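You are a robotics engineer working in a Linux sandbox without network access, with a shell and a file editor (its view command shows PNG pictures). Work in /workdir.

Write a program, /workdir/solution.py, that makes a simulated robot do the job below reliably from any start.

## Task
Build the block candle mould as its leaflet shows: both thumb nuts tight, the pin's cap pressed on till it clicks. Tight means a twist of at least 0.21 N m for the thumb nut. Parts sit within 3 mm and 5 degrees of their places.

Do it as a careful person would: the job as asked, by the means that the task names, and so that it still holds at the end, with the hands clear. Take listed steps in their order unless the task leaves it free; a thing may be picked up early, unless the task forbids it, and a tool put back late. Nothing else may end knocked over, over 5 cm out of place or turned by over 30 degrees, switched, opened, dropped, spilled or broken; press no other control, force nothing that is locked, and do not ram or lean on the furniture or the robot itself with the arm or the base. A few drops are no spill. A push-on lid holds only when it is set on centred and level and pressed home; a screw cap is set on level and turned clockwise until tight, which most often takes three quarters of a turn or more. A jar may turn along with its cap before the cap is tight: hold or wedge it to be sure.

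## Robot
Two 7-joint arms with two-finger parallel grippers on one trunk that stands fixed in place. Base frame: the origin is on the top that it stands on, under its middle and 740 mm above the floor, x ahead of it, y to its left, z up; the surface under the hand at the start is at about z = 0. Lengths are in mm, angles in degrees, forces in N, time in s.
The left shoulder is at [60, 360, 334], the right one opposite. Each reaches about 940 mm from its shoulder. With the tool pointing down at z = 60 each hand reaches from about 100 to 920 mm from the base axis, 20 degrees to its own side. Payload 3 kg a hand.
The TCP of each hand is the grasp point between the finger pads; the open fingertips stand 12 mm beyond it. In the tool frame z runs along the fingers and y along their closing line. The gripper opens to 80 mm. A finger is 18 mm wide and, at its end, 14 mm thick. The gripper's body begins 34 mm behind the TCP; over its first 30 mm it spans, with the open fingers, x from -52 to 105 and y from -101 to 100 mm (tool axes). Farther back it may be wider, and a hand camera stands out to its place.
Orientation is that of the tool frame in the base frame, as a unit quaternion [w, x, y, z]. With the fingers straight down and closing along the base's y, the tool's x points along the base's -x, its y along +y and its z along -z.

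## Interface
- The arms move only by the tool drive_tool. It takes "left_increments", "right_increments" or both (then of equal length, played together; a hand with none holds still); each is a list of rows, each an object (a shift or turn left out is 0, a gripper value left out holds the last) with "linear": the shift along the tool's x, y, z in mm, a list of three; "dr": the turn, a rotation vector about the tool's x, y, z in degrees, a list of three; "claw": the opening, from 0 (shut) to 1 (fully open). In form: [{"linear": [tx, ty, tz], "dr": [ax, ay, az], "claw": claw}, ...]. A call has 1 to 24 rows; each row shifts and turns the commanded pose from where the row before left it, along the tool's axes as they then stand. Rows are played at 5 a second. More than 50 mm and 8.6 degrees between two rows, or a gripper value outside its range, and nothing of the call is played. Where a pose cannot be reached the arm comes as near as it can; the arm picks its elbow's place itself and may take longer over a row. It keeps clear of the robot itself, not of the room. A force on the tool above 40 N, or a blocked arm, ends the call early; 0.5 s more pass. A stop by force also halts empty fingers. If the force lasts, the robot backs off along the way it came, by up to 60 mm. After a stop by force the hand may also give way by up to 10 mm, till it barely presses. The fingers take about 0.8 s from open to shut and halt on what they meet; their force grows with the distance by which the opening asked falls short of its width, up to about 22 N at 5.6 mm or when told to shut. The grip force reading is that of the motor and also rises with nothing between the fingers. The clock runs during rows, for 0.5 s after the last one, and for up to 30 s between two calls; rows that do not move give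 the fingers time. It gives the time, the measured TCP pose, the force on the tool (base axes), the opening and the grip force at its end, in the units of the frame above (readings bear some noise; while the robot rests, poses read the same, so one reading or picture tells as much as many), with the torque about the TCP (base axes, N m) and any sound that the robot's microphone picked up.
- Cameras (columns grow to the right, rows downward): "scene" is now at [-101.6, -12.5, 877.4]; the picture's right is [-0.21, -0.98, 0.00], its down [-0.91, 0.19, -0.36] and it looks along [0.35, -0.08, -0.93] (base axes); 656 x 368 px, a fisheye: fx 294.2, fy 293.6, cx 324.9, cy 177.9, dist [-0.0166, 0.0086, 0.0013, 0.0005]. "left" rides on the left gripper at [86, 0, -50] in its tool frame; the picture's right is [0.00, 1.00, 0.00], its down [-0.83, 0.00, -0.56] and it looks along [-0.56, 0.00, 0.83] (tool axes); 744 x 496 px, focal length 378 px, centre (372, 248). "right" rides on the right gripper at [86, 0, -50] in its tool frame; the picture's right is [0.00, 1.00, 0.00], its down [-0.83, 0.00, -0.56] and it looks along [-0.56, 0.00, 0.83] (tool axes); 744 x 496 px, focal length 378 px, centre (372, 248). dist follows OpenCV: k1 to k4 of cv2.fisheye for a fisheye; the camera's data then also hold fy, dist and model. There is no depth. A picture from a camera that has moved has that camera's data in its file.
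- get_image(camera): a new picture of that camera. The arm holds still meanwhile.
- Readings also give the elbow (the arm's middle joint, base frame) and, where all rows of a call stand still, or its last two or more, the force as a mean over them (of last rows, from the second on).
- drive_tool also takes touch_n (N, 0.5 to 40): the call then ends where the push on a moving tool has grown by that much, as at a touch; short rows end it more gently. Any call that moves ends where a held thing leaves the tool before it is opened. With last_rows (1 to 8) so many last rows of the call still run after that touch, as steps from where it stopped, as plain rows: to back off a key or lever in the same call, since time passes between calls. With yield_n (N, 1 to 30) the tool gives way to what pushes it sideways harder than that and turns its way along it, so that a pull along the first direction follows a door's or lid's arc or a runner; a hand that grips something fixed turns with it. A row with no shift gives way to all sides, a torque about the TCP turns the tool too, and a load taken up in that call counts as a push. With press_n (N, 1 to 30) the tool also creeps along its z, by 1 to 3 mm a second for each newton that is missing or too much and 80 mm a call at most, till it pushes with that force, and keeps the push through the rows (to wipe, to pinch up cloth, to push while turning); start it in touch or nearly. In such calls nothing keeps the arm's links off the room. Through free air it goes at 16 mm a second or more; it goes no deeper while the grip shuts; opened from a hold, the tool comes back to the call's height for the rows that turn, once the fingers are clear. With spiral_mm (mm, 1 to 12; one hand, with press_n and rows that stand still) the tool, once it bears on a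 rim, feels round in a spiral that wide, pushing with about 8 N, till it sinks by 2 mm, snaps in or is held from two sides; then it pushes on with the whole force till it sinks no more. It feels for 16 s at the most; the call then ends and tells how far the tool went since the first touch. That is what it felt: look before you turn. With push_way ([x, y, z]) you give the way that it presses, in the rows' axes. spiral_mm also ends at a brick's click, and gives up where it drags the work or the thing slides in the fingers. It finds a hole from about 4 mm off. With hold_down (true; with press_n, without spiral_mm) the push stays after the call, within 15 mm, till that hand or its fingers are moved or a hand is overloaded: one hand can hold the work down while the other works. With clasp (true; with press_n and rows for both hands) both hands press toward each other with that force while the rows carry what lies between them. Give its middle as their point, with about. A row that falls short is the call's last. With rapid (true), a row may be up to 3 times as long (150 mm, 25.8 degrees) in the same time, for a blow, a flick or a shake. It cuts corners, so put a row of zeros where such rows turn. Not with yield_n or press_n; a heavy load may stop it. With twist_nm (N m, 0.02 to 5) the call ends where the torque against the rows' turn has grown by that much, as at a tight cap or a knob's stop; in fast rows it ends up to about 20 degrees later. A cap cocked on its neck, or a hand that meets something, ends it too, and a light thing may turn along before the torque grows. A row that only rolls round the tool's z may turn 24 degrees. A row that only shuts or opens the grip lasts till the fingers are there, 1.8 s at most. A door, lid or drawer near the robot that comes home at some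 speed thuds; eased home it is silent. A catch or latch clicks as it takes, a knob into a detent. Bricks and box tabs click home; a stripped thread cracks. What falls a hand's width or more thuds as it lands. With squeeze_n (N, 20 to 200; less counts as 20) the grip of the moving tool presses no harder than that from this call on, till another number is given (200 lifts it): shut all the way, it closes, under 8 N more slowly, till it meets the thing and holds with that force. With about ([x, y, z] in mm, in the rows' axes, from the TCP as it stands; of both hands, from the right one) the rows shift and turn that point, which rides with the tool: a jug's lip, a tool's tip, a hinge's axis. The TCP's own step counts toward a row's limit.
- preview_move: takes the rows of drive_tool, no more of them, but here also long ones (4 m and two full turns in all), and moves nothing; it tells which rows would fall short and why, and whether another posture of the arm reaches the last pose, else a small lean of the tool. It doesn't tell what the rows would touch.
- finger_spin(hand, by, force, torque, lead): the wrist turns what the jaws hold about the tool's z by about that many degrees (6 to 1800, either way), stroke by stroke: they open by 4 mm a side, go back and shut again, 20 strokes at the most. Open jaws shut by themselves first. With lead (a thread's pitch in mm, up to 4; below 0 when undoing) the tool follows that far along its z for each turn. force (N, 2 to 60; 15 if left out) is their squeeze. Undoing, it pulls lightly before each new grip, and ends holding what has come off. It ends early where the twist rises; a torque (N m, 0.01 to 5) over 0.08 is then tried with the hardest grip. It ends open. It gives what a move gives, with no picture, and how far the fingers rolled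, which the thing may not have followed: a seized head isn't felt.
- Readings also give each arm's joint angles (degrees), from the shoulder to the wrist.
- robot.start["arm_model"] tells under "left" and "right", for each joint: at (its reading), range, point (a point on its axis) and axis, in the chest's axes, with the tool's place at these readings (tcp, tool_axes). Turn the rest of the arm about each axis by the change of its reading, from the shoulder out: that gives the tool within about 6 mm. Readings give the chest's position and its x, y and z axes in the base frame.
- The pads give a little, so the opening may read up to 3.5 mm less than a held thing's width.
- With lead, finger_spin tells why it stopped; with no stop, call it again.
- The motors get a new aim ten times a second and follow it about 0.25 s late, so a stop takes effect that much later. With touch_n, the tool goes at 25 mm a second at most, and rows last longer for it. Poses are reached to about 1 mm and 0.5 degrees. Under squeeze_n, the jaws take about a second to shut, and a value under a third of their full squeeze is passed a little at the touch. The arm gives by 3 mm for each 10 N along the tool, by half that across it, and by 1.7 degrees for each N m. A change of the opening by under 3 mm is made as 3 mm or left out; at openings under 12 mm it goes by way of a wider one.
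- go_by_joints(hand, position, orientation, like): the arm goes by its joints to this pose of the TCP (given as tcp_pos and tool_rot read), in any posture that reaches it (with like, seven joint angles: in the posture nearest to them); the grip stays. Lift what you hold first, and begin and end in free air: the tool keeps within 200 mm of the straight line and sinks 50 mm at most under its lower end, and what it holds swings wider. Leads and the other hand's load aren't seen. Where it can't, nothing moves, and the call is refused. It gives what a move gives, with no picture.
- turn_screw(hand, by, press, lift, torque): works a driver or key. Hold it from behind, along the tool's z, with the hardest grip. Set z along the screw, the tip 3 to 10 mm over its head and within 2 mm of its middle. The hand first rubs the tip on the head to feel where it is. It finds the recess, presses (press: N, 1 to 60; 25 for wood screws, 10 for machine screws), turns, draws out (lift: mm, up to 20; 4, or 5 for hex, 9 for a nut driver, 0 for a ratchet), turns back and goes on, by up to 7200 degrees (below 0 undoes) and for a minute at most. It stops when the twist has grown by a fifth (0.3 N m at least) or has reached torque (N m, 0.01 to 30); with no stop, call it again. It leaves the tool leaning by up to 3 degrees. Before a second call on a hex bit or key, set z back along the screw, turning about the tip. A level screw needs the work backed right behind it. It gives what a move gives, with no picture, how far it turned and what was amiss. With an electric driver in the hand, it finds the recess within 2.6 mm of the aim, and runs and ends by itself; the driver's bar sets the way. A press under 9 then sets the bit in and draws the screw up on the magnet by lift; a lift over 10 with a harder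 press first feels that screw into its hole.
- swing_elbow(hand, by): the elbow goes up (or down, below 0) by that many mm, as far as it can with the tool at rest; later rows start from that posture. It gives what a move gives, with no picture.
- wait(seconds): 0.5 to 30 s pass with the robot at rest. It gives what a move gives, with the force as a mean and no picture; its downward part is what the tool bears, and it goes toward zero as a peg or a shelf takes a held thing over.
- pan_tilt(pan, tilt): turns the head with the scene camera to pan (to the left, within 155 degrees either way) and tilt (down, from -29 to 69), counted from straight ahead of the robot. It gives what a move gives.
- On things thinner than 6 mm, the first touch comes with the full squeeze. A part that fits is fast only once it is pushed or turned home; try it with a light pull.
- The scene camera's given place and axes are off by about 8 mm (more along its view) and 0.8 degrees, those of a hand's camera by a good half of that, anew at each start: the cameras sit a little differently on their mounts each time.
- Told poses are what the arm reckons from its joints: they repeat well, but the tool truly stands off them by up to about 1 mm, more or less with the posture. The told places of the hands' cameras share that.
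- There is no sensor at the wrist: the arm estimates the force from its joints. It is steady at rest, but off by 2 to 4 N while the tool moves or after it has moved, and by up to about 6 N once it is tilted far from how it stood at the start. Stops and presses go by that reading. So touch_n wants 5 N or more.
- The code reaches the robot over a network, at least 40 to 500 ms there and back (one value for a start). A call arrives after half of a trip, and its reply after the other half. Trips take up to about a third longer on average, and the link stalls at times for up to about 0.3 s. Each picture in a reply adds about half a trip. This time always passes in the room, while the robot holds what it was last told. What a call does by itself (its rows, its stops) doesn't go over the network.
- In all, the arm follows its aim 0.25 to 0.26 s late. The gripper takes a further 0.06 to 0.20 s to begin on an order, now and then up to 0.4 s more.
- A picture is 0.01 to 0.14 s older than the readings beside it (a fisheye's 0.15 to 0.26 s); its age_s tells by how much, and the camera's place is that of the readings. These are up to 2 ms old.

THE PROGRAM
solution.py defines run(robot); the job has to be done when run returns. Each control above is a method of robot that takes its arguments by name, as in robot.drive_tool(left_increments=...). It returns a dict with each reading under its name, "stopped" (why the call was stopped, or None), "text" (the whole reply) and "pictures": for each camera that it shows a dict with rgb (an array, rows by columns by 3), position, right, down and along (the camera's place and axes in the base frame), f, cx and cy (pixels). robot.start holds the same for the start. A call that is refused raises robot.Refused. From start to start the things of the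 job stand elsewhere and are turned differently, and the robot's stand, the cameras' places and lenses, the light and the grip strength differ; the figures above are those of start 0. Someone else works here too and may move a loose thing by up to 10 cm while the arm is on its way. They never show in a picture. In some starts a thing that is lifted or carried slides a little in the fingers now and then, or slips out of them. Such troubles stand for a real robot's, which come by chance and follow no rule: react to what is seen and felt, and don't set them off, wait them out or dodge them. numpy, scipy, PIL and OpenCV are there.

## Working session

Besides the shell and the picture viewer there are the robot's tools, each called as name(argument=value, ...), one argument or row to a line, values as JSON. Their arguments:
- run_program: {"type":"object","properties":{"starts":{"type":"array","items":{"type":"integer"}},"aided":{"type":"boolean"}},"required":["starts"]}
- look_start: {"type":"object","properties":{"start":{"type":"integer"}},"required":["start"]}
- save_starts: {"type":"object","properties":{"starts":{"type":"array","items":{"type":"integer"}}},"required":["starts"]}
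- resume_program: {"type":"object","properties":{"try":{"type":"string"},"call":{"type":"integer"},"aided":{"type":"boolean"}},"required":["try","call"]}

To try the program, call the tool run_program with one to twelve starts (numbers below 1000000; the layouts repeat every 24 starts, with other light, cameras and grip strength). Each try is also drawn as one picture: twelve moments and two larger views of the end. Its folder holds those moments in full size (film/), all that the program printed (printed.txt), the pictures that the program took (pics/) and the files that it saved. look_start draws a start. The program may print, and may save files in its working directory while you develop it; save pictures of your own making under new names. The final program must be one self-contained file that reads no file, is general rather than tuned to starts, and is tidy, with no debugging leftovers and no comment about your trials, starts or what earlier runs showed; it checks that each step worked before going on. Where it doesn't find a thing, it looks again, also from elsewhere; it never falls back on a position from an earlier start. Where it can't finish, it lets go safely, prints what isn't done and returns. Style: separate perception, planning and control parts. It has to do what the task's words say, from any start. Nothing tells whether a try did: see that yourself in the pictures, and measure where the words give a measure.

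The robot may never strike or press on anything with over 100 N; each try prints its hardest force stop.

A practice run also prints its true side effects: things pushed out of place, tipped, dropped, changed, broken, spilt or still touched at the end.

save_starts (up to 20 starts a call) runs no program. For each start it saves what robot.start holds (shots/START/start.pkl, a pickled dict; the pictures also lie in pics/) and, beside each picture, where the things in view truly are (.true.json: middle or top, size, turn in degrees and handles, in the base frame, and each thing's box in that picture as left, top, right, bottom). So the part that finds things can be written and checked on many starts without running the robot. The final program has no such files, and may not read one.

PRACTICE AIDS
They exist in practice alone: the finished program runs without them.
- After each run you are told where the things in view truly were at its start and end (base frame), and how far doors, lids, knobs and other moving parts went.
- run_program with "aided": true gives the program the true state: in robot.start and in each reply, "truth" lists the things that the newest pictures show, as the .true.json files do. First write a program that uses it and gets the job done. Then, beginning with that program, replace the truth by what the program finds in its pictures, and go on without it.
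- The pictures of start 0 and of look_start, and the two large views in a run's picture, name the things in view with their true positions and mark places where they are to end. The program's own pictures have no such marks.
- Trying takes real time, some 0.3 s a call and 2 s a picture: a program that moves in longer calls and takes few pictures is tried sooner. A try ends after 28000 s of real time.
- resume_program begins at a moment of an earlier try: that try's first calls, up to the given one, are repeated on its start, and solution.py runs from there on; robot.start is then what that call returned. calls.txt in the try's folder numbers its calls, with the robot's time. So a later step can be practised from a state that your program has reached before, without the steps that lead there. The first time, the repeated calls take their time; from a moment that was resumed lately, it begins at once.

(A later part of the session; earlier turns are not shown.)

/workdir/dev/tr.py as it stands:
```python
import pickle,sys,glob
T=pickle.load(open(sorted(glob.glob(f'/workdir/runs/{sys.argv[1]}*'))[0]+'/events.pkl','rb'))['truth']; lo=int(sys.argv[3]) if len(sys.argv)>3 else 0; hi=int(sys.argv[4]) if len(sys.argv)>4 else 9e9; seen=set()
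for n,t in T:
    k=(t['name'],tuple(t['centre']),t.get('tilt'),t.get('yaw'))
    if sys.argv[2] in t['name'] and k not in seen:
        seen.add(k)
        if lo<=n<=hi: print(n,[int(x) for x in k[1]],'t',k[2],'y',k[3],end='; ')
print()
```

resume_program(
  try="022_start2",
  call=430,
  aided=true,
)

```text
start 2: the program ran to its end; ended at 1765 s after 378 calls; force stops 0; side effects: none; picture: runs/030_start2/film.png
truly, at the start (base frame, mm): mould base middle [385.0, -112.0, 69.0], turned 91.0 degrees; mould pad middle [167.0, -217.0, 7.0], turned -82.0 degrees; corner post middle [456.0, 151.0, 55.0], turned -86.0 degrees; corner post middle [460.0, 101.0, 55.0], turned -86.0 degrees; corner post middle [406.0, 147.0, 55.0], turned -86.0 degrees; corner post middle [410.0, 97.0, 55.0], turned -86.0 degrees; fluted mould wall middle [359.0, 118.0, 48.0], turned -86.0 degrees; fluted mould wall middle [321.0, 115.0, 48.0], turned -86.0 degrees; smooth mould wall middle [283.0, 112.0, 48.0], turned -86.0 degrees; smooth mould wall middle [245.0, 110.0, 48.0], turned -86.0 degrees; top frame middle [393.0, -332.0, 17.0], turned -80.0 degrees; centring bar middle [306.0, -347.0, 16.0], turned -80.0 degrees; thumb nut middle [156.0, -146.0, 7.0], turned -146.0 degrees; thumb nut middle [284.0, -118.0, 7.0], turned -96.0 degrees; mould leaflet middle [628.0, -55.0, 133.0], turned -92.0 degrees; light switch rocker middle [785.0, -250.0, 453.0], turned to 7.0 degrees (shut -7.0, open 7.0)
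truly, at the end (base frame, mm): mould base middle [389.0, -96.0, 69.0], turned 97.0 degrees; mould pad middle [389.0, -97.0, 24.0], turned -83.0 degrees; wick pin middle [389.0, -97.0, 85.0], turned 164.0 degrees; corner post middle [348.0, -65.0, 57.0], turned 7.0 degrees; corner post middle [357.0, -136.0, 57.0], turned 97.0 degrees; corner post middle [429.0, -128.0, 57.0], turned 97.0 degrees; corner post middle [420.0, -57.0, 57.0], turned 97.0 degrees; fluted mould wall middle [385.0, -61.0, 64.0], turned -173.0 degrees; fluted mould wall middle [393.0, -132.0, 64.0], turned 7.0 degrees; smooth mould wall middle [352.0, -101.0, 64.0], turned -83.0 degrees; smooth mould wall middle [424.0, -92.0, 64.0], turned 97.0 degrees; top frame middle [389.0, -97.0, 112.0], turned -83.0 degrees; centring bar middle [389.0, -97.0, 121.0], turned -83.0 degrees; thumb nut middle [156.0, -146.0, 7.0], turned -146.0 degrees; thumb nut middle [398.0, -174.0, 132.0], turned 67.0 degrees; pin cap middle [231.0, -212.0, 8.0], turned -80.0 degrees
truly, parts that move: light switch rocker turns from -7 (shut) to 7 (open) degrees: 7 at the start, 7 to 7 on the way, 7 at the end
Trouble: a nut turns without coming to bear.
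Trouble: a nut turns without coming to bear.
The base is now 266 mm from where it was.
Trouble: neither arm has room to turn a nut.
Trouble: neither arm has room to turn a nut.
Trouble: neither arm has room to turn a nut.
Trouble: neither arm has room to turn a nut.
Trouble: neither arm has room to turn a nut.
y", line 1968, in dev_main
    b.build()
    ~~~~~~~^^
  File "solution.py", line 1693, in build
    self.persist(self.tighten, seat)
    ~~~~~~~~~~~~^^^^^^^^^^^^^^^^^^^^
  File "solution.py", line 1702, in persist
    return action(*arguments)
  File "solution.py", line 1861, in tighten
    raise Trouble('neither arm has room to turn a nut')
<run_path>.Trouble: neither arm has room to turn a nut
```

```bash
cd /workdir && grep -v "^[0-9]* image" runs/030_start2/log.txt | grep -v "drive r 9 \|drive r 1[02] " | cut -c1-170 | sed -n 1,75p; grep -A1 -B1 twist runs/030_start2/log.txt | grep -v "^--" | cut -c1-150 | sed -n '1,12p;100,135p'
```

```text
MOVE nut right at [ 0.    0.   16.61] lean 12 drop 0 cost 1.9 to [ 385.72 -190.54  132.65] base
431 746s drive r 2  p [ 384.2 -126.7  330.3] z [ 0. -0.] F [0.7 1.5 2.5] M [-0.11 -0.08 -0.17] w 43.5   
432 748s go_by r 0  p [419.  -38.7 293.9] z [ 0.14 -0.25] F [0.1 0.5 1.9] M [ 0.17 -0.2   0.12] w 43.5 [ -7 -10  52 131 -10  60 -19]  
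433 750s go_by r 0  p [425.2  83.7 351.5] z [ 0.31 -0.05] F [0.2 2.4 0.4] M [-0.22 -0.09 -0.19] w 43.5 [-35   5  91 118 -26  57  24]  
434 753s go_by r 0  p [265.6 -82.2 330. ] z [ 0.31 -0.14] F [-0.4  2.9  1.5] M [-0.06 -0.3   0.  ] w 43.5 [-63  54 136 151 -53  87  75]  
435 754s drive r 1  p [265.5 -82.  329.9] z [ 0.31 -0.14] F [-0.3  3.1  1.5] M [-0.09 -0.28 -0.01] w 43.5   
436 preview_move every row is in reach
   track 0 nut [437] d [-0.6   0.38 -0.03 -0.   -0.    0.  ] z 0.1 sup 0.98 46
438 759s drive r 22  p [265.9 -82.3  82.6] z [ 0.3  -0.15] F [-0.8  2.1  2.5] M [-0.1  -0.24  0.06] w 43.5 [-31  28  81 158 -82  47  98]  
   track 1 nut [437, 439] d [-0.33  0.15  0.21 -0.   -0.    0.  ] z 0.3 sup 0.93 119
440 762s drive r 6  p [ 284.3 -118.    41.6] z [0.2  0.08] F [-0.1  2.4  2. ] M [-0.17 -0.29 -0.21] w 43.5   
   track 2 nut [439, 441] d [-0.53  0.33  0.57  0.   -0.    0.  ] z 0.7 sup 0.84 146
   track 3 nut [439, 441] d [-1.    0.24  0.96 -0.    0.01  0.  ] z 1.1 sup 0.93 146
442 764s drive r 8 {'touch_n': 9} p [ 283.6 -117.4   17.5] z [0.2  0.08] F [-0.8  3.7  0.8] M [-0.35 -0.37 -0.06] w 43.5 [ -33   41   59  158 -114   36  107]  
443 766s drive r 2  p [ 283.5 -117.4   17.4] z [0.19 0.08] F [-0.8  2.7  3.8] M [-0.4  -0.39 -0.02] w 25.5   
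  gripped 25.5
444 768s drive r 6  p [ 282.8 -117.5   40.7] z [0.19 0.08] F [0.2 2.  0.4] M [-0.21 -0.1  -0.26] w 25.5   
445 770s drive r 6  p [266.1 -82.4  82.6] z [ 0.31 -0.14] F [0.7 2.7 0.6] M [-0.22 -0.18 -0.23] w 25.5   
446 773s drive r 14  p [264.9 -82.9 330. ] z [ 0.31 -0.14] F [-0.7  1.9  2.2] M [-0.22 -0.14 -0.11] w 25.5 [-64  53 137 152 -52  86  75]  
   track 4 nut [447] d [ 0.35 -0.06  0.75 -0.02 -0.01  0.02] z 314.4 sup 0.95 44
448 777s go_by r 0  p [414.6  -3.8 361.1] z [-0.04  0.07] F [0.5 0.8 0. ] M [-0.07 -0.09  0.03] w 25.5 [-48  50 109 122 -44  79   7]  
REFUSED go_by_joints {'hand': 'right', 'position': [375.6678371056123, -0.9428247012668507, 355.0006907461642], 'orientation': [0.13108058404302056, 0.730271793662702, -0
449 778s go_by r 0  p [387.6   5.2 305.4] z [ 0.14 -0.37] F [-0.7  2.8  1.8] M [-0.01 -0.1   0.1 ] w 25.5 [-32  25  94 120 -41  84 -12]  
450 780s go_by r 0  p [375.9  -0.8 355.4] z [ 0.38 -0.6 ] F [0.2 1.7 1.9] M [ 0.26 -0.07 -0.09] w 25.5 [-13   1  77 118 -38  91 -30]  
451 782s go_by r 0  p [ 394.4 -115.6  329. ] z [ 0.06 -0.56] F [0.6 1.4 1.2] M [ 0.11  0.   -0.05] w 25.5 [  10  -12   36  130  -20   82 -102]  
452 785s go_by r 0  p [ 385.5 -190.3  330. ] z [-0.19 -0.08] F [-0.8 -1.1  1.3] M [ 0.06 -0.18 -0.08] w 25.5 [  33  -24   -6  142   -1   74 -174]  
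453 786s drive r 1  p [ 385.5 -190.3  330. ] z [-0.19 -0.08] F [-0.7 -1.2  1.4] M [ 0.06 -0.18 -0.06] w 25.5   
454 preview_move every row is in reach
   track 5 nut [455] d [ 0.33 -0.07  0.72 -0.01 -0.01  0.  ] z 313.7 sup 0.89 44
   track 6 base [455] d [-0.32 -1.55 -0.07 -0.   -0.    0.03] z 1.0 sup 0.93 86
456 789s drive r 11  p [ 385.2 -191.1  211.1] z [-0.19 -0.08] F [ 1.2 -1.5  1.3] M [ 0.28 -0.13 -0.01] w 25.5 [  34  -14   -7  152   -1   54 -175]  
   track 7 nut [457] d [ 0.34 -0.07  0.73  0.03  0.01  0.  ] z 194.9 sup 0.95 44
   track 8 base [455, 457] d [ 0.01 -1.42 -0.12 -0.    0.    0.06] z 0.9 sup 0.93 166
458 792s drive r 8  p [ 387.5 -190.9  170. ] z [-0.19 -0.09] F [1.8 0.5 1.3] M [0.02 0.01 0.15] w 25.5 [  34   -8   -7  153    0   47 -176]  
   track 9 nut [459] d [ 0.34 -0.06  0.74  0.02  0.    0.  ] z 153.9 sup 0.95 44
   track 10 base [457, 459] d [ 0.01 -1.12 -0.16 -0.01  0.    0.08] z 0.9 sup 0.95 203
460 794s drive r 3  p [ 386.3 -190.7  161.9] z [-0.19 -0.08] F [ 2.3 -0.2  1.3] M [ 0.05 -0.05 -0.05] w 25.5   
   track 11 nut [461] d [ 0.34 -0.05  0.74  0.04  0.01  0.  ] z 145.6 sup 0.98 44
   track 12 base [459, 461] d [ 0.02 -0.94 -0.25 -0.   -0.    0.07] z 0.8 sup 0.92 238
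462 796s drive r 4  p [ 387.8 -190.7  155.8] z [-0.19 -0.08] F [2.2 0.2 1.4] M [0.04 0.1  0.15] w 25.5   
463 798s drive r 5  p [ 387.3 -190.7  155.6] z [-0.19 -0.09] F [1.4 1.1 1.5] M [-0.05  0.04  0.19] w 25.5   
464 800s drive r 5  p [ 386.8 -190.7  155.7] z [-0.19 -0.08] F [1.  2.3 1.1] M [-0.28  0.03  0.17] w 25.5   
465 801s drive r 3  p [ 386.6 -190.1  152.3] z [-0.19 -0.08] F [0.7 3.1 1.2] M [-0.24 -0.01  0.09] w 25.5   
  probe short 0.9
466 802s drive r 3 {'touch_n': 7} p [ 387.  -189.6  148.3] z [-0.19 -0.08] F [-0.2  2.1  2.8] M [-0.25 -0.09  0.13] w 25.5  stopped in row 3 (right hand): the force on th
  down -0.1
467 804s drive r 2  p [ 386.9 -190.7  148.5] z [-0.19 -0.08] F [0.1 1.8 2.7] M [-0.29 -0.1   0.14] w 35.5   
468 805s drive r 5  p [ 386.6 -190.2  171.7] z [-0.19 -0.08] F [1.1 1.  1.8] M [-0.13 -0.15 -0.06] w 35.5   
469 807s drive r 5  p [ 385.9 -190.7  211.6] z [-0.19 -0.08] F [ 0.2 -0.7  2.2] M [-0.07 -0.18  0.05] w 35.5   
471 809s drive r 7  p [ 386.2 -189.2  329.9] z [-0.19 -0.09] F [0.5 1.  1. ] M [-0.04  0.03 -0.15] w 35.5 [  34  -24   -6  142   -2   74 -174]  
   track 13 base [472, 470] d [-0.12 -1.54 -0.15 -0.   -0.    0.09] z 0.9 sup 0.88 141
   track 14 nut [472, 470] d [ 0.15 -0.04 -0.17  0.04  0.03  0.  ] z 132.3 sup 0.87 143
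  sits [ 0.15 -0.04 -0.17  0.04  0.03  0.  ]
=== checkpoint 12 call 472
TURN right 0 0.3
473 811s drive r 2  p [ 386.3 -189.2  329.8] z [-0.19 -0.09] F [0.6 0.8 1.1] M [-0.04  0.04 -0.16] w 35.5   
474 815s go_by r 0  p [ 387.2 -190.5  330.2] z [-0. -0.] F [1.  1.7 2.5] M [-0.14 -0.13 -0.26] w 35.5 [ 26 -32   2 150   1  62 -42]  
475 816s drive r 1  p [ 387.2 -190.5  330.1] z [-0.   -0.01] F [0.9 1.7 2.5] M [-0.15 -0.14 -0.26] w 35.5   
476 preview_move every row is in reach
   track 15 base [477] d [ 0.25 -0.02 -0.04  0.   -0.    0.08] z 1.0 sup 0.82 231
   track 16 base [477] d [ 0.3   0.01 -0.21  0.02 -0.01  0.12] z 0.8 sup 0.84 229
   track 17 nut [477] d [-0.01  0.29 -0.04 -0.01 -0.01 -0.  ] z 132.6 sup 0.91 70
478 820s drive r 11  p [ 386.6 -190.   210.9] z [-0.  0.] F [0.7 0.1 0.2] M [ 0.1  -0.12  0.02] w 35.5 [ 26 -20   2 160   1  40 -42]  
   track 18 base [477, 479] d [ 0.38 -0.02 -0.01  0.   -0.    0.11] z 1.0 sup 0.82 420
   track 19 base [477, 479] d [ 0.41  0.01 -0.06  0.01 -0.01  0.14] z 1.0 sup 0.81 420
   track 20 nut [477, 479] d [-0.02  0.41  0.11  0.05 -0.    0.  ] z 132.7 sup 0.92 142
480 822s drive r 5  p [ 385.9 -190.8  171.3] z [0.01 0.  ] F [-0.7  1.9  0.5] M [-0.25 -0.28 -0.22] w 35.5   
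   track 21 base [479, 481] d [ 0.48 -0.03 -0.02 -0.   -0.01  0.16] z 1.0 sup 0.79 405
   track 22 base [479, 481] d [ 0.53  0.02 -0.07 -0.02 -0.02  0.22] z 1.0 sup 0.79 405
   track 23 nut [479, 481] d [-0.09  0.32 -0.14  0.03  0.02 -0.  ] z 132.5 sup 0.95 144
483 829s drive r 11  p [ 386.4 -190.5  140.5] z [-0. -0.] F [-0.5  1.7  1.5] M [-0.34 -0.13 -0.02] w 35.5 [ 19  -8   9 162   3  26  16]  
485 834s drive r 11  p [ 385.1 -191.4  140. ] z [-0. -0.] F [1.  1.5 0.3] M [-0.07  0.06  0.02] w 35.5 [ 19  -8   9 162   3  26  16]  
487 840s drive r 11  p [ 384.9 -192.2  140.4] z [-0. -0.] F [0.5 1.  1.6] M [-0.14 -0.14  0.05] w 35.5 [ 18  -8  10 162   3  26  16]  
489 843s drive r 2  p [ 386.5 -190.5  140.9] z [-0.01 -0.  ] F [-0.1  0.9  1.5] M [-0.09 -0.19  0.05] w 35.5   
  twist -0.17
491 850s drive r 10  p [ 386.1 -190.8  141. ] z [-0.   -0.01] F [0.8 0.8 1.3] M [-0.09  0.06 -0.17] w 35.5 [ 24  -8   4 162   0  26 -42]  
  twist -0.17
492 853s drive r 12  p [ 385.6 -190.   140.6] z [-0.01 -0.  ] F [-0.8  5.3  2.2] M [-0.08 -0.15 -0.02] w 27.1 [ 18  -8  11 162   3  26  16]  
493 856s drive r 10  p [ 385.6 -191.2  141.5] z [-0.   -0.01] F [0.3 1.  1.9] M [-0.09 -0.14 -0.06] w 35.1 [ 23  -8   4 162   1  26 -42]  
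  twist -0.04
494 860s drive r 12  p [ 385.1 -190.3  141. ] z [-0. -0.] F [-0.3  5.7  2.8] M [-0.02  0.15  0.04] w 27.1 [ 17  -8  11 162   4  26  16]  
496 864s drive r 2  p [ 386.2 -190.5  140.8] z [-0. -0.] F [0.2 3.3 1.2] M [-0.26 -0.19  0.05] w 35.1   
  twist 0.02
497 867s drive r 12  p [ 385.8 -190.   141.6] z [-0.01  0.  ] F [-1.9  5.4  3.3] M [-0.09 -0.29 -0.14] w 25.6 [ 17  -8  11 162   4  26  16]  
498 870s drive r 10  p [ 385.4 -191.2  141.3] z [-0.01 -0.01] F [0.8 1.1 1.2] M [-0.09 -0.06 -0.09] w 35.6 [ 23  -8   5 162   2  26 -42]  
  twist -0.16
499 874s drive r 12  p [ 384.7 -190.2  141.2] z [-0.01  0.  ] F [-2.  10.2  2.5] M [-0.24  0.1   0.09] w 25.6 [ 17  -8  12 162   4  26  16]  
572 1082s drive r 2  p [ 386.3 -190.3  141. ] z [-0. -0.] F [-0.7  1.9  2.6] M [-0.24 -0.23 -0.13] w 35.2   
  twist -0.2
573 1086s drive r 12  p [ 385.8 -190.2  140.8] z [-0.01  0.  ] F [-1.4  0.6  3.2] M [-0.14 -0.35 -0.19] w 27.0 [ 15  -8  14 162   5  26  15]  
574 1088s drive r 10  p [ 385.9 -190.3  141.3] z [-0. -0.] F [ 1.7 -0.1  0.6] M [ 0.01 -0.08 -0.23] w 35.0 [ 21  -8   7 162   2  26 -43]  
  twist -0.21
575 1092s drive r 12  p [ 385.8 -190.4  141.1] z [-0. -0.] F [0.6 3.6 2.1] M [-0.24 -0.09 -0.28] w 25.5 [ 15  -8  14 162   5  26  16]  
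577 1096s drive r 2  p [ 385.9 -190.1  140.2] z [-0.01 -0.01] F [0.2 1.6 1.9] M [-0.16 -0.33 -0.04] w 35.5   
  twist -0.3
578 1099s drive r 12  p [ 385.6 -190.1  140.1] z [-0.01 -0.  ] F [-0.4  4.1  2.3] M [ 0.07 -0.32  0.2 ] w 25.5 [ 15  -8  14 162   4  26  15]  
580 1103s drive r 2  p [ 385.9 -189.9  141.3] z [-0.   -0.01] F [0.4 0.7 2.1] M [-0.15 -0.11 -0.15] w 35.5   
  twist 0.18
581 1106s drive r 12  p [ 386.2 -190.2  140.9] z [-0.01 -0.  ] F [0.1 0.3 1.9] M [-0.04 -0.13 -0.06] w 25.5 [ 15  -8  14 162   4  26  16]  
582 1109s drive r 10  p [ 386.3 -190.1  141.6] z [-0.   -0.01] F [0.5 1.4 1.4] M [-0.26 -0.07 -0.09] w 35.5 [ 20  -8   8 162   2  26 -43]  
  twist -0.08
583 1113s drive r 12  p [ 384.8 -190.4  140.9] z [-0.01 -0.  ] F [-4.1  4.7  2.7] M [-0.26 -0.28 -0.06] w 25.5 [ 15  -8  14 162   5  26  16]  
585 1117s drive r 2  p [ 387.  -190.3  141.7] z [-0.   -0.01] F [0.7 1.5 2. ] M [-0.3  -0.07 -0.18] w 35.5   
  twist -0.08
586 1120s drive r 12  p [ 385.4 -190.3  141.4] z [-0.01 -0.  ] F [-1.1  4.9  1.8] M [-0.39 -0.14 -0.19] w 25.5 [ 14  -8  14 162   5  26  16]  
587 1123s drive r 10  p [ 386.3 -190.6  141.6] z [-0.   -0.01] F [1.3 0.9 1.3] M [-0.19  0.04 -0.1 ] w 35.5 [ 20  -8   8 162   2  26 -43]  
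  twist -0.21
588 1127s drive r 12  p [ 385.3 -190.3  141. ] z [-0.  0.] F [-1.1  5.   1.6] M [ 0.1  -0.09 -0.2 ] w 25.5 [ 14  -8  14 162   5  26  15]  
590 1131s drive r 2  p [ 386.3 -190.1  140.7] z [-0.   -0.01] F [2.4 0.9 0.6] M [-0.11  0.09 -0.2 ] w 35.5   
  twist -0.22
591 1134s drive r 12  p [ 385.9 -190.2  140.5] z [-0.01 -0.  ] F [0.9 0.4 1.2] M [ 0.03 -0.02 -0.18] w 25.6 [ 15  -8  14 162   4  26  16]  
592 1137s drive r 10  p [ 385.9 -190.3  140.8] z [-0.   -0.01] F [-0.1  1.1  1.3] M [-0.34 -0.18 -0.22] w 35.6 [ 20  -8   8 162   2  26 -42]  
  twist -0.2
593 1141s drive r 12  p [ 384.9 -190.5  140.6] z [-0.01 -0.  ] F [-5.5  4.4  1.2] M [-0.25 -0.24 -0.2 ] w 25.6 [ 15  -8  14 162   5  26  16]  
594 1144s drive r 10  p [ 385.4 -191.   140.7] z [-0.01 -0.01] F [1.4 1.4 2.6] M [-0.14  0.03 -0.29] w 35.5 [ 20  -8   8 162   2  26 -43]  
  twist -0.22
595 1147s drive r 12  p [ 384.8 -190.5  140.5] z [-0.01 -0.  ] F [-0.4  6.5  2.9] M [-0.33 -0.01 -0.3 ] w 25.6 [ 15  -8  14 162   5  26  16]  
597 1152s drive r 2  p [ 386.  -190.8  141. ] z [ 0.   -0.01] F [-0.6  1.4  1.7] M [-0.26 -0.28 -0.18] w 35.6   
  twist -0.32
598 1155s drive r 12  p [ 385.6 -190.2  140.4] z [-0. -0.] F [-0.2  2.1  1.6] M [-0.36 -0.29 -0.3 ] w 25.6 [ 14  -8  14 162   5  26  16]  
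599 1158s drive r 10  p [ 385.6 -190.6  140.8] z [-0.   -0.01] F [-1.1  0.5  2.3] M [-0.18 -0.35 -0.23] w 35.6 [ 20  -8   8 162   2  26 -43]  
  twist -0.32
600 1161s drive r 12  p [ 384.4 -190.4  140.7] z [-0.01  0.  ] F [-1.6  3.7  1.9] M [-0.09 -0.37 -0.29] w 25.6 [ 14  -8  14 162   5  26  16]  
```

```bash
cd /workdir && python3 dev/tr.py 030 "mould base"; python3 dev/tr.py 030 nut | cut -c1-1500; grep -n "Trouble\|TURN\|search" runs/030_start2/log.txt | cut -c1-150; grep " drive r 12 " runs/030_start2/log.txt | sed -n 1,70p | awk '{for(i=1;i<=NF;i++) if($i=="w") printf "%s:%s ", $1, $(i+1)}'
```

```text
431 [385, -112, 69] t 0 y 91.0; 553 [385, -113, 69] t 0 y 91.0; 603 [384, -113, 69] t 0 y 91.0; 648 [390, -113, 73] t 5 y 91.0; 649 [386, -114, 69] t 0 y 92.0; 650 [392, -115, 69] t 0 y 96.0; 651 [393, -108, 69] t 0 y 97.0; 652 [391, -97, 69] t 0 y 97.0; 657 [391, -95, 69] t 0 y 97.0; 658 [390, -95, 69] t 0 y 97.0; 660 [391, -95, 70] t 1 y 97.0; 662 [391, -95, 70] t 2 y 96.0; 663 [389, -95, 69] t 0 y 96.0; 664 [391, -95, 71] t 2 y 96.0; 665 [389, -96, 69] t 0 y 96.0; 668 [391, -96, 70] t 1 y 97.0; 669 [390, -96, 69] t 0 y 97.0; 674 [391, -95, 70] t 1 y 96.0; 678 [392, -95, 71] t 2 y 96.0; 680 [392, -96, 71] t 2 y 96.0; 687 [390, -95, 70] t 1 y 96.0; 689 [391, -96, 70] t 2 y 96.0; 694 [389, -96, 69] t 0 y 97.0; 697 [390, -95, 70] t 2 y 96.0; 699 [391, -96, 71] t 2 y 96.0; 709 [390, -96, 70] t 1 y 96.0; 717 [391, -95, 70] t 2 y 97.0; 726 [390, -96, 70] t 2 y 96.0; 734 [391, -96, 70] t 2 y 97.0; 735 [389, -97, 69] t 0 y 97.0; 736 [391, -96, 71] t 2 y 97.0; 739 [390, -97, 69] t 0 y 97.0; 751 [390, -96, 71] t 2 y 96.0; 754 [388, -96, 69] t 0 y 97.0; 762 [388, -97, 69] t 0 y 97.0; 765 [390, -96, 70] t 2 y 97.0; 
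431 [156, -146, 7] t 0 y -146.0; 431 [284, -118, 7] t 0 y -96.0; 443 [284, -118, 7] t 0 y -89.0; 444 [284, -118, 31] t 0 y -89.0; 445 [268, -84, 73] t 15 y -90.0; 446 [267, -85, 320] t 15 y -90.0; 448 [414, -5, 351] t 9 y -40.0; 449 [390, -1, 297] t 35 y -16.0; 450 [380, -8, 349] t 57 y 6.0; 451 [397, -122, 321] t 42 y 40.0; 452 [386, -191, 320] t 0 y 92.0; 456 [385, -192, 201] t 0 y 92.0; 458 [387, -191, 160] t 0 y 93.0; 460 [386, -191, 152] t 0 y 92.0; 461 [387, -191, 152] t 0 y 92.0; 462 [388, -191, 146] t 0 y 92.0; 463 [387, -191, 145] t 0 y 93.0; 464 [387, -191, 146] t 0 y 92.0; 465 [387, -191, 142] t 0 y 92.0; 466 [387, -190, 138] t 0 y 92.0; 490 [387, -190, 138] t 0 y 32.0; 492 [387, -190, 138] t 0 y -28.0; 494 [387, -190, 138] t 0 y -88.0; 495 [387, -190, 138] t 0 y -89.0; 497 [387, -190, 137] t 0 y -149.0; 499 [387, -190, 137] t 0 y 167.0; 502 [387, -190, 137] t 0 y 108.0; 504 [387, -190, 137] t 0 y 48.0; 507 [387, -190, 137] t 0 y -13.0; 509 [387, -190, 137] t 0 y -73.0; 510 [387, -190, 137] t 0 y -72.0; 512 [387, -190, 136] t 0 y -133.0; 514 [387, -190, 136] t 0 y 167.0; 517 [387, -190, 136] t 0 y 122.0; 519 [387, -190, 136] t 0 y 63.0; 521 [387, -190, 136] t 0 y 2.0; 524 [387, -190, 136] t 0 y -59.0; 525 [387, -190, 136] t 0 y -60.0; 526 [387, -190, 135] t 0 y -120.0; 529 [387, -190, 135] t 0 y 180.0; 531 [387, -190, 135] t 0 y 121.0; 534 [387, -190, 135] t 0 y 62.0; 536 [387, -190, 135] t 0 y 2.0; 538 [387, -190, 135] t 0 y -58.0; 541 [387, -190, 134] t 0 y -113.
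65:TURN right 0 0.3
288:## Trouble: a nut turns without coming to bear.
303:TURN right 0 0.4
511:## Trouble: a nut turns without coming to bear.
527:search base [593.9  49.8   0.2   0.   -0.2  87.4] 0.5
529:## Trouble: neither arm has room to turn a nut.
542:## Trouble: neither arm has room to turn a nut.
555:## Trouble: neither arm has room to turn a nut.
568:## Trouble: neither arm has room to turn a nut.
581:## Trouble: neither arm has room to turn a nut.
595:    raise Trouble('neither arm has room to turn a nut')
596:<run_path>.Trouble: neither arm has room to turn a nut
607:    raise Trouble('neither arm has room to turn a nut')
608:<run_path>.Trouble: neither arm has room to turn a nut
490:25.5 492:27.1 494:27.1 497:25.6 499:25.6 502:27.1 504:27.2 507:25.5 509:27.1 512:27.3 514:25.6 517:25.6 519:27.1 521:27.3 524:25.6 526:27.2 529:27.1 531:25.6 534:27.1 536:27.3 538:25.6 541:26.7 543:27.5 546:25.6 548:27.1 551:27.2 553:25.6 555:27.0 558:27.2 561:25.5 563:27.0 565:27.2 568:25.5 570:27.2 573:27.0 575:25.5 578:25.5 581:25.5 583:25.5 586:25.5 588:25.5 591:25.6 593:25.6 595:25.6 598:25.6 600:25.6 603:25.7 605:25.7 607:25.7 610:25.7 612:25.7 614:25.7 617:25.7 619:25.8 622:25.7 624:25.7 627:25.7 643:35.7 657:0.0 660:0.0 662:0.0 664:0.0 666:0.0 668:0.0 670:0.0 672:0.0 674:0.0 676:0.0 678:0.0 680:0.0 
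```

```bash
cd /workdir && sed -n 284,345p runs/030_start2/log.txt | cut -c1-175; sed -n 511,530p runs/030_start2/log.txt | cut -c1-150
```

```text
  twist -0.13
627 1237s drive r 12  p [ 385.8 -190.4  141. ] z [-0.01  0.  ] F [-1.6  3.4  3. ] M [-0.05 -0.26 -0.35] w 25.7 [ 15  -8  14 162   5  26  15]  
628 1240s drive r 10  p [ 385.8 -190.9  141.2] z [ 0.   -0.01] F [0.7 1.1 1.7] M [ 0.07 -0.04 -0.13] w 35.7 [ 20  -8   8 162   2  26 -42]  
  twist -0.37
## Trouble: a nut turns without coming to bear.
629 1241s drive r 6  p [ 385.7 -190.9  171.2] z [ 0.   -0.01] F [-1.4  1.2  3.1] M [-0.3  -0.28 -0.36] w 35.7   
630 1243s drive r 5  p [ 387.9 -189.9  210.9] z [-0.01 -0.01] F [0.4 1.8 1.1] M [-0.29 -0.07 -0.2 ] w 35.7   
631 1245s drive r 7  p [ 387.  -191.2  329.7] z [0. 0.] F [-0.3  1.6  0.6] M [-0.25 -0.14 -0.28] w 35.7 [ 22 -32   5 150   3  62 -44]  
632 1247s go_by r 0  p [ 390.2 -430.1  509.6] z [-0.56  0.  ] F [-0.3 -1.6  1.2] M [ 0.   -0.16 -0.09] w 35.7 [ -2 -16  -5 108  -6 122  -8]  
633 1248s drive r 1  p [ 390.2 -430.1  509.6] z [-0.56  0.  ] F [-0.1 -1.8  1.1] M [ 0.01 -0.08 -0.09] w 35.7   
634 image right
635 1250s go_by r 0  p [390.1 -59.7 509.3] z [-0.56 -0.  ] F [ 1.6 -1.7  1.6] M [ 0.18  0.04 -0.24] w 35.7 [  6  -2  26  94  20 116  36]  
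636 1251s drive r 1  p [390.  -59.7 509.3] z [-0.56 -0.  ] F [ 1.7 -1.7  1.7] M [ 0.19  0.05 -0.25] w 35.7   
637 image right
   track 24 base [634, 637] d [-0.67  0.09 -0.03  0.   -0.   -0.06] z 1.0 sup 0.84 444
   track 25 base [634, 637] d [-0.68  0.07 -0.07  0.   -0.01 -0.1 ] z 1.0 sup 0.85 445
   track 26 rack [634, 637] d [ 0.28  1.82 -0.28 -0.    0.01  0.06] z 0.6 sup 0.88 467
   track 27 nut [634, 637] d [ 0.12 -0.06 -0.01  0.    0.    0.  ] z 0.3 sup 0.92 144
   track 28 cap [634, 637] d [ 0.09  0.07  0.03  0.   -0.    0.  ] z 0.2 sup 0.94 97
TURN right 0 0.4
638 1254s drive r 2  p [390.1 -59.7 509.3] z [-0.56 -0.  ] F [ 1.6 -1.7  1.7] M [ 0.18  0.04 -0.25] w 35.7   
639 1257s go_by r 0  p [ 385.5 -191.4  330. ] z [-0.  0.] F [0.3 2.8 3.2] M [-0.24 -0.11 -0.12] w 35.7 [ 26 -32   2 150   1  62 -42]  
640 1258s drive r 1  p [ 385.8 -191.4  330.2] z [-0.  0.] F [0.3 2.7 3.2] M [-0.24 -0.12 -0.1 ] w 35.7   
641 preview_move every row is in reach
642 image right
   track 29 base [642] d [ 0.06  0.91 -0.07  0.01 -0.   -0.29] z 1.0 sup 0.84 225
   track 30 base [642] d [ 0.06  0.83 -0.1   0.01 -0.01 -0.46] z 1.0 sup 0.87 225
   track 31 nut [642] d [ 0.6   1.62 -0.29 -0.14  0.06  0.  ] z 132.3 sup 0.7 70
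   track 32 nut [642] d [ 0.37  1.06 -3.54  0.21  0.08  0.  ] z 129.0 sup 0.87 70
  MOVED nut [ 0.37  1.06 -3.54  0.21  0.08  0.  ]
643 1262s drive r 12  p [ 383.6 -190.9  207.7] z [ 0.   -0.01] F [-1.4  1.8  2. ] M [-0.29 -0.32 -0.09] w 35.7 [ 25 -20   3 161   1  39 -42]  
644 image right
   track 33 base [642, 644] d [-0.1   0.78 -0.16  0.01 -0.01 -0.29] z 0.9 sup 0.78 448
   track 34 base [642, 644] d [-0.07  0.69 -0.25  0.03 -0.03 -0.39] z 0.8 sup 0.75 449
   track 35 nut [642, 644] d [ 0.21  0.29 -0.5  -0.04  0.03  0.  ] z 128.4 sup 0.65 142
   track 36 nut [642, 644] d [-0.12 -0.98 -2.8  -0.1  -0.57 -0.  ] z 126.1 sup 0.85 142
  MOVED nut [-0.12 -0.98 -2.8  -0.1  -0.57 -0.  ]
645 1265s drive r 5  p [ 384.6 -190.8  164.9] z [-0.   -0.01] F [1.  0.5 3. ] M [-0.04  0.03 -0.03] w 35.7   
646 image right
   track 37 base [644, 646] d [-0.28  0.89 -0.19 -0.   -0.01 -0.26] z 0.9 sup 0.78 440
   track 38 base [644, 646] d [-0.27  0.82 -0.26 -0.   -0.01 -0.32] z 0.8 sup 0.78 440
   track 39 nut [644, 646] d [-0.18  0.04  0.1  -0.04  0.02 -0.  ] z 126.2 sup 0.89 144
647 1268s drive r 9 {'touch_n': 9} p [ 384.8 -190.5  135. ] z [0. 0.] F [-0.8  1.3  2.2] M [-0.34 -0.3  -0.22] w 35.7 [ 25  -7   3 162   1  24 -42]  
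648 1271s drive r 11  p [ 380.8 -190.5  135.3] z [-0.01  0.  ] F [-18.    2.2  10.8] M [ 0.07 -0.11  0.34] w 36.7 [ 20  -7   9 163   4  25  16]  
649 1274s drive r 10  p [ 385.1 -190.6  134.8] z [0. 0.] F [-0.2  0.6  1.4] M [-0.19 -0.25 -0.03] w 35.7 [ 25  -7   3 162   1  24 -42]  
650 1277s drive r 11  p [ 382.5 -192.2  132.3] z [-0. -0.] F [-8.6  1.6  1.5] M [-0.43 -0.42  0.02] w 36.0 [ 19  -7   9 163   3  24  17]  
651 1279s drive r 10  p [ 385.8 -197.   133.8] z [-0.  0.] F [  5.6 -21.8   2.3] M [-0.13 -0.04 -0.53] w 38.0 [ 24  -7   3 163   1  24 -41]  
652 1281s drive r 4  p [ 384.1 -188.1  133.9] z [-0. -0.] F [  3.2 -13.2  -3.5] M [-0.2  -0.14 -0.36] w 36.8   
653 1282s drive r 2  p [ 384.4 -188.5  135.1] z [0.01 0.  ] F [ 2.6 -5.1 -1.9] M [-0.17 -0.16 -0.24] w 36.1   
654 1285s drive r 11  p [ 383.8 -185.8  135.8] z [0.01 0.  ] F [-3.6  2.1  2.1] M [-0.04 -0.49 -0.04] w 35.7 [ 18  -7  11 162   3  24  17]  
655 1288s drive r 10  p [ 384.6 -188.8  136.3] z [0.01 0.01] F [-1.6 -7.   2.2] M [-0.18 -0.33 -0.31] w 35.7 [ 24  -7   4 162   2  24 -43]  
656 1289s drive r 2  p [ 384.7 -188.7  135.8] z [0.01 0.  ] F [-1.2  0.3  0.9] M [-0.17 -0.39 -0.1 ] w 35.4   
657 1292s drive r 12  p [ 380.7 -188.7  134.5] z [-0.01 -0.  ] F [-13.3   2.8   3.4] M [-0.25 -0.09  0.  ] w 0.0 [ 18  -7  11 163   3  25  17]  
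658 1296s drive r 10  p [ 385.  -188.1  135.6] z [0.   0.01] F [1.1 1.  2.1] M [-0.15  0.   -0.15] w 36.0 [ 24  -7   5 162   2  24 -42]  
659 1297s drive r 2  p [ 384.9 -190.4  135.1] z [ 0. -0.] F [0.5 1.4 2. ] M [-0.18 -0.06 -0.18] w 36.0   
  twist -0.11
660 1300s drive r 12  p [ 381.5 -189.5  134.9] z [-0. -0.] F [-15.3   6.4   5.6] M [-0.25 -0.13  0.11] w 0.0 [ 18  -7  11 163   3  25  17]  
661 1304s drive r 10  p [ 384.4 -189.8  134.8] z [ 0. -0.] F [-0.2  1.6  1.3] M [-0.25 -0.03 -0.13] w 36.0 [ 23  -7   5 162   1  24 -41]  
  twist 0.0
662 1308s drive r 12  p [ 380.7 -189.9  135. ] z [ 0.   -0.01] F [-15.2   7.4   5.4] M [-0.28 -0.43 -0.06] w 0.0 [ 17  -7  12 163   3  25  17]  
663 1312s drive r 10  p [ 384.9 -189.9  134.8] z [ 0. -0.] F [0.  2.3 1.7] M [-0.23 -0.07 -0.28] w 36.0 [ 22  -7   6 162   1  24 -41]  
  twist -0.17
## Trouble: a nut turns without coming to bear.
775 1718s drive r 8  p [ 385.  -189.5  171.4] z [ 0.01 -0.  ] F [0.8 1.2 2.2] M [-0.14 -0.21 -0.13] w 36.0 [ 20 -14   8 162   3  32 -43]  
776 1719s drive r 5  p [ 385.1 -191.6  211.5] z [0.01 0.  ] F [0.  1.6 2.4] M [-0.19 -0.27 -0.32] w 36.0   
777 1721s drive r 7  p [ 386.6 -191.2  329.4] z [-0. -0.] F [-1.   1.8  1.2] M [-0.27 -0.17 -0.21] w 36.0 [ 21 -32   6 150   4  62 -44]  
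778 1724s go_by r 0  p [ 389.7 -429.6  508.9] z [-0.56 -0.  ] F [ 1.4 -1.   0.2] M [-0.03  0.15 -0.06] w 36.0 [ -3 -16  -4 108  -6 122  -8]  
779 1724s drive r 1  p [ 389.8 -429.3  508.8] z [-0.56 -0.  ] F [ 1.5 -1.   0.2] M [-0.03  0.15 -0.07] w 36.0   
780 image right
781 1727s go_by r 0  p [389.5 -59.6 509.3] z [-0.56 -0.  ] F [ 0.5 -2.5  1.4] M [ 0.19  0.   -0.04] w 36.0 [  4  -2  28  94  20 116  36]  
782 1728s drive r 1  p [390.4 -59.7 509.1] z [-0.56 -0.  ] F [-0.1 -2.4  1.5] M [ 0.09 -0.18 -0.13] w 36.0   
783 image right
   track 40 base [780, 783] d [ 2.06 -0.97  0.01  0.    0.    0.05] z 1.1 sup 0.26 473
   track 41 base [780, 783] d [ 8.03 -4.82  0.1  -0.01  0.01  5.68] z 1.1 sup 0.52 531
   track 42 rack [780, 783] d [ 0.37  1.54 -0.27 -0.    0.01  0.06] z 0.6 sup 0.79 458
   track 43 rack [780, 783] d [ 0.19  1.8  -0.8  -0.03  0.02  0.12] z 0.1 sup 0.83 458
   track 44 nut [780, 783] d [ 0.18 -0.27 -0.02  0.    0.    0.  ] z 0.3 sup 0.9 144
   track 45 cap [780, 783] d [-0.02 -0.07  0.01 -0.   -0.    0.  ] z 0.1 sup 0.89 97
search base [593.9  49.8   0.2   0.   -0.2  87.4] 0.5
## The base is now 266 mm from where it was.
## Trouble: neither arm has room to turn a nut.
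784 1736s go_by r 0  p [ 389.5 -430.7  509.9] z [-0.55  0.  ] F [-0.5 -2.1  1.4] M [ 0.28 -0.17 -0.09] w 36.0 [ -5 -16  -3 108  -6 121  -9]  
```

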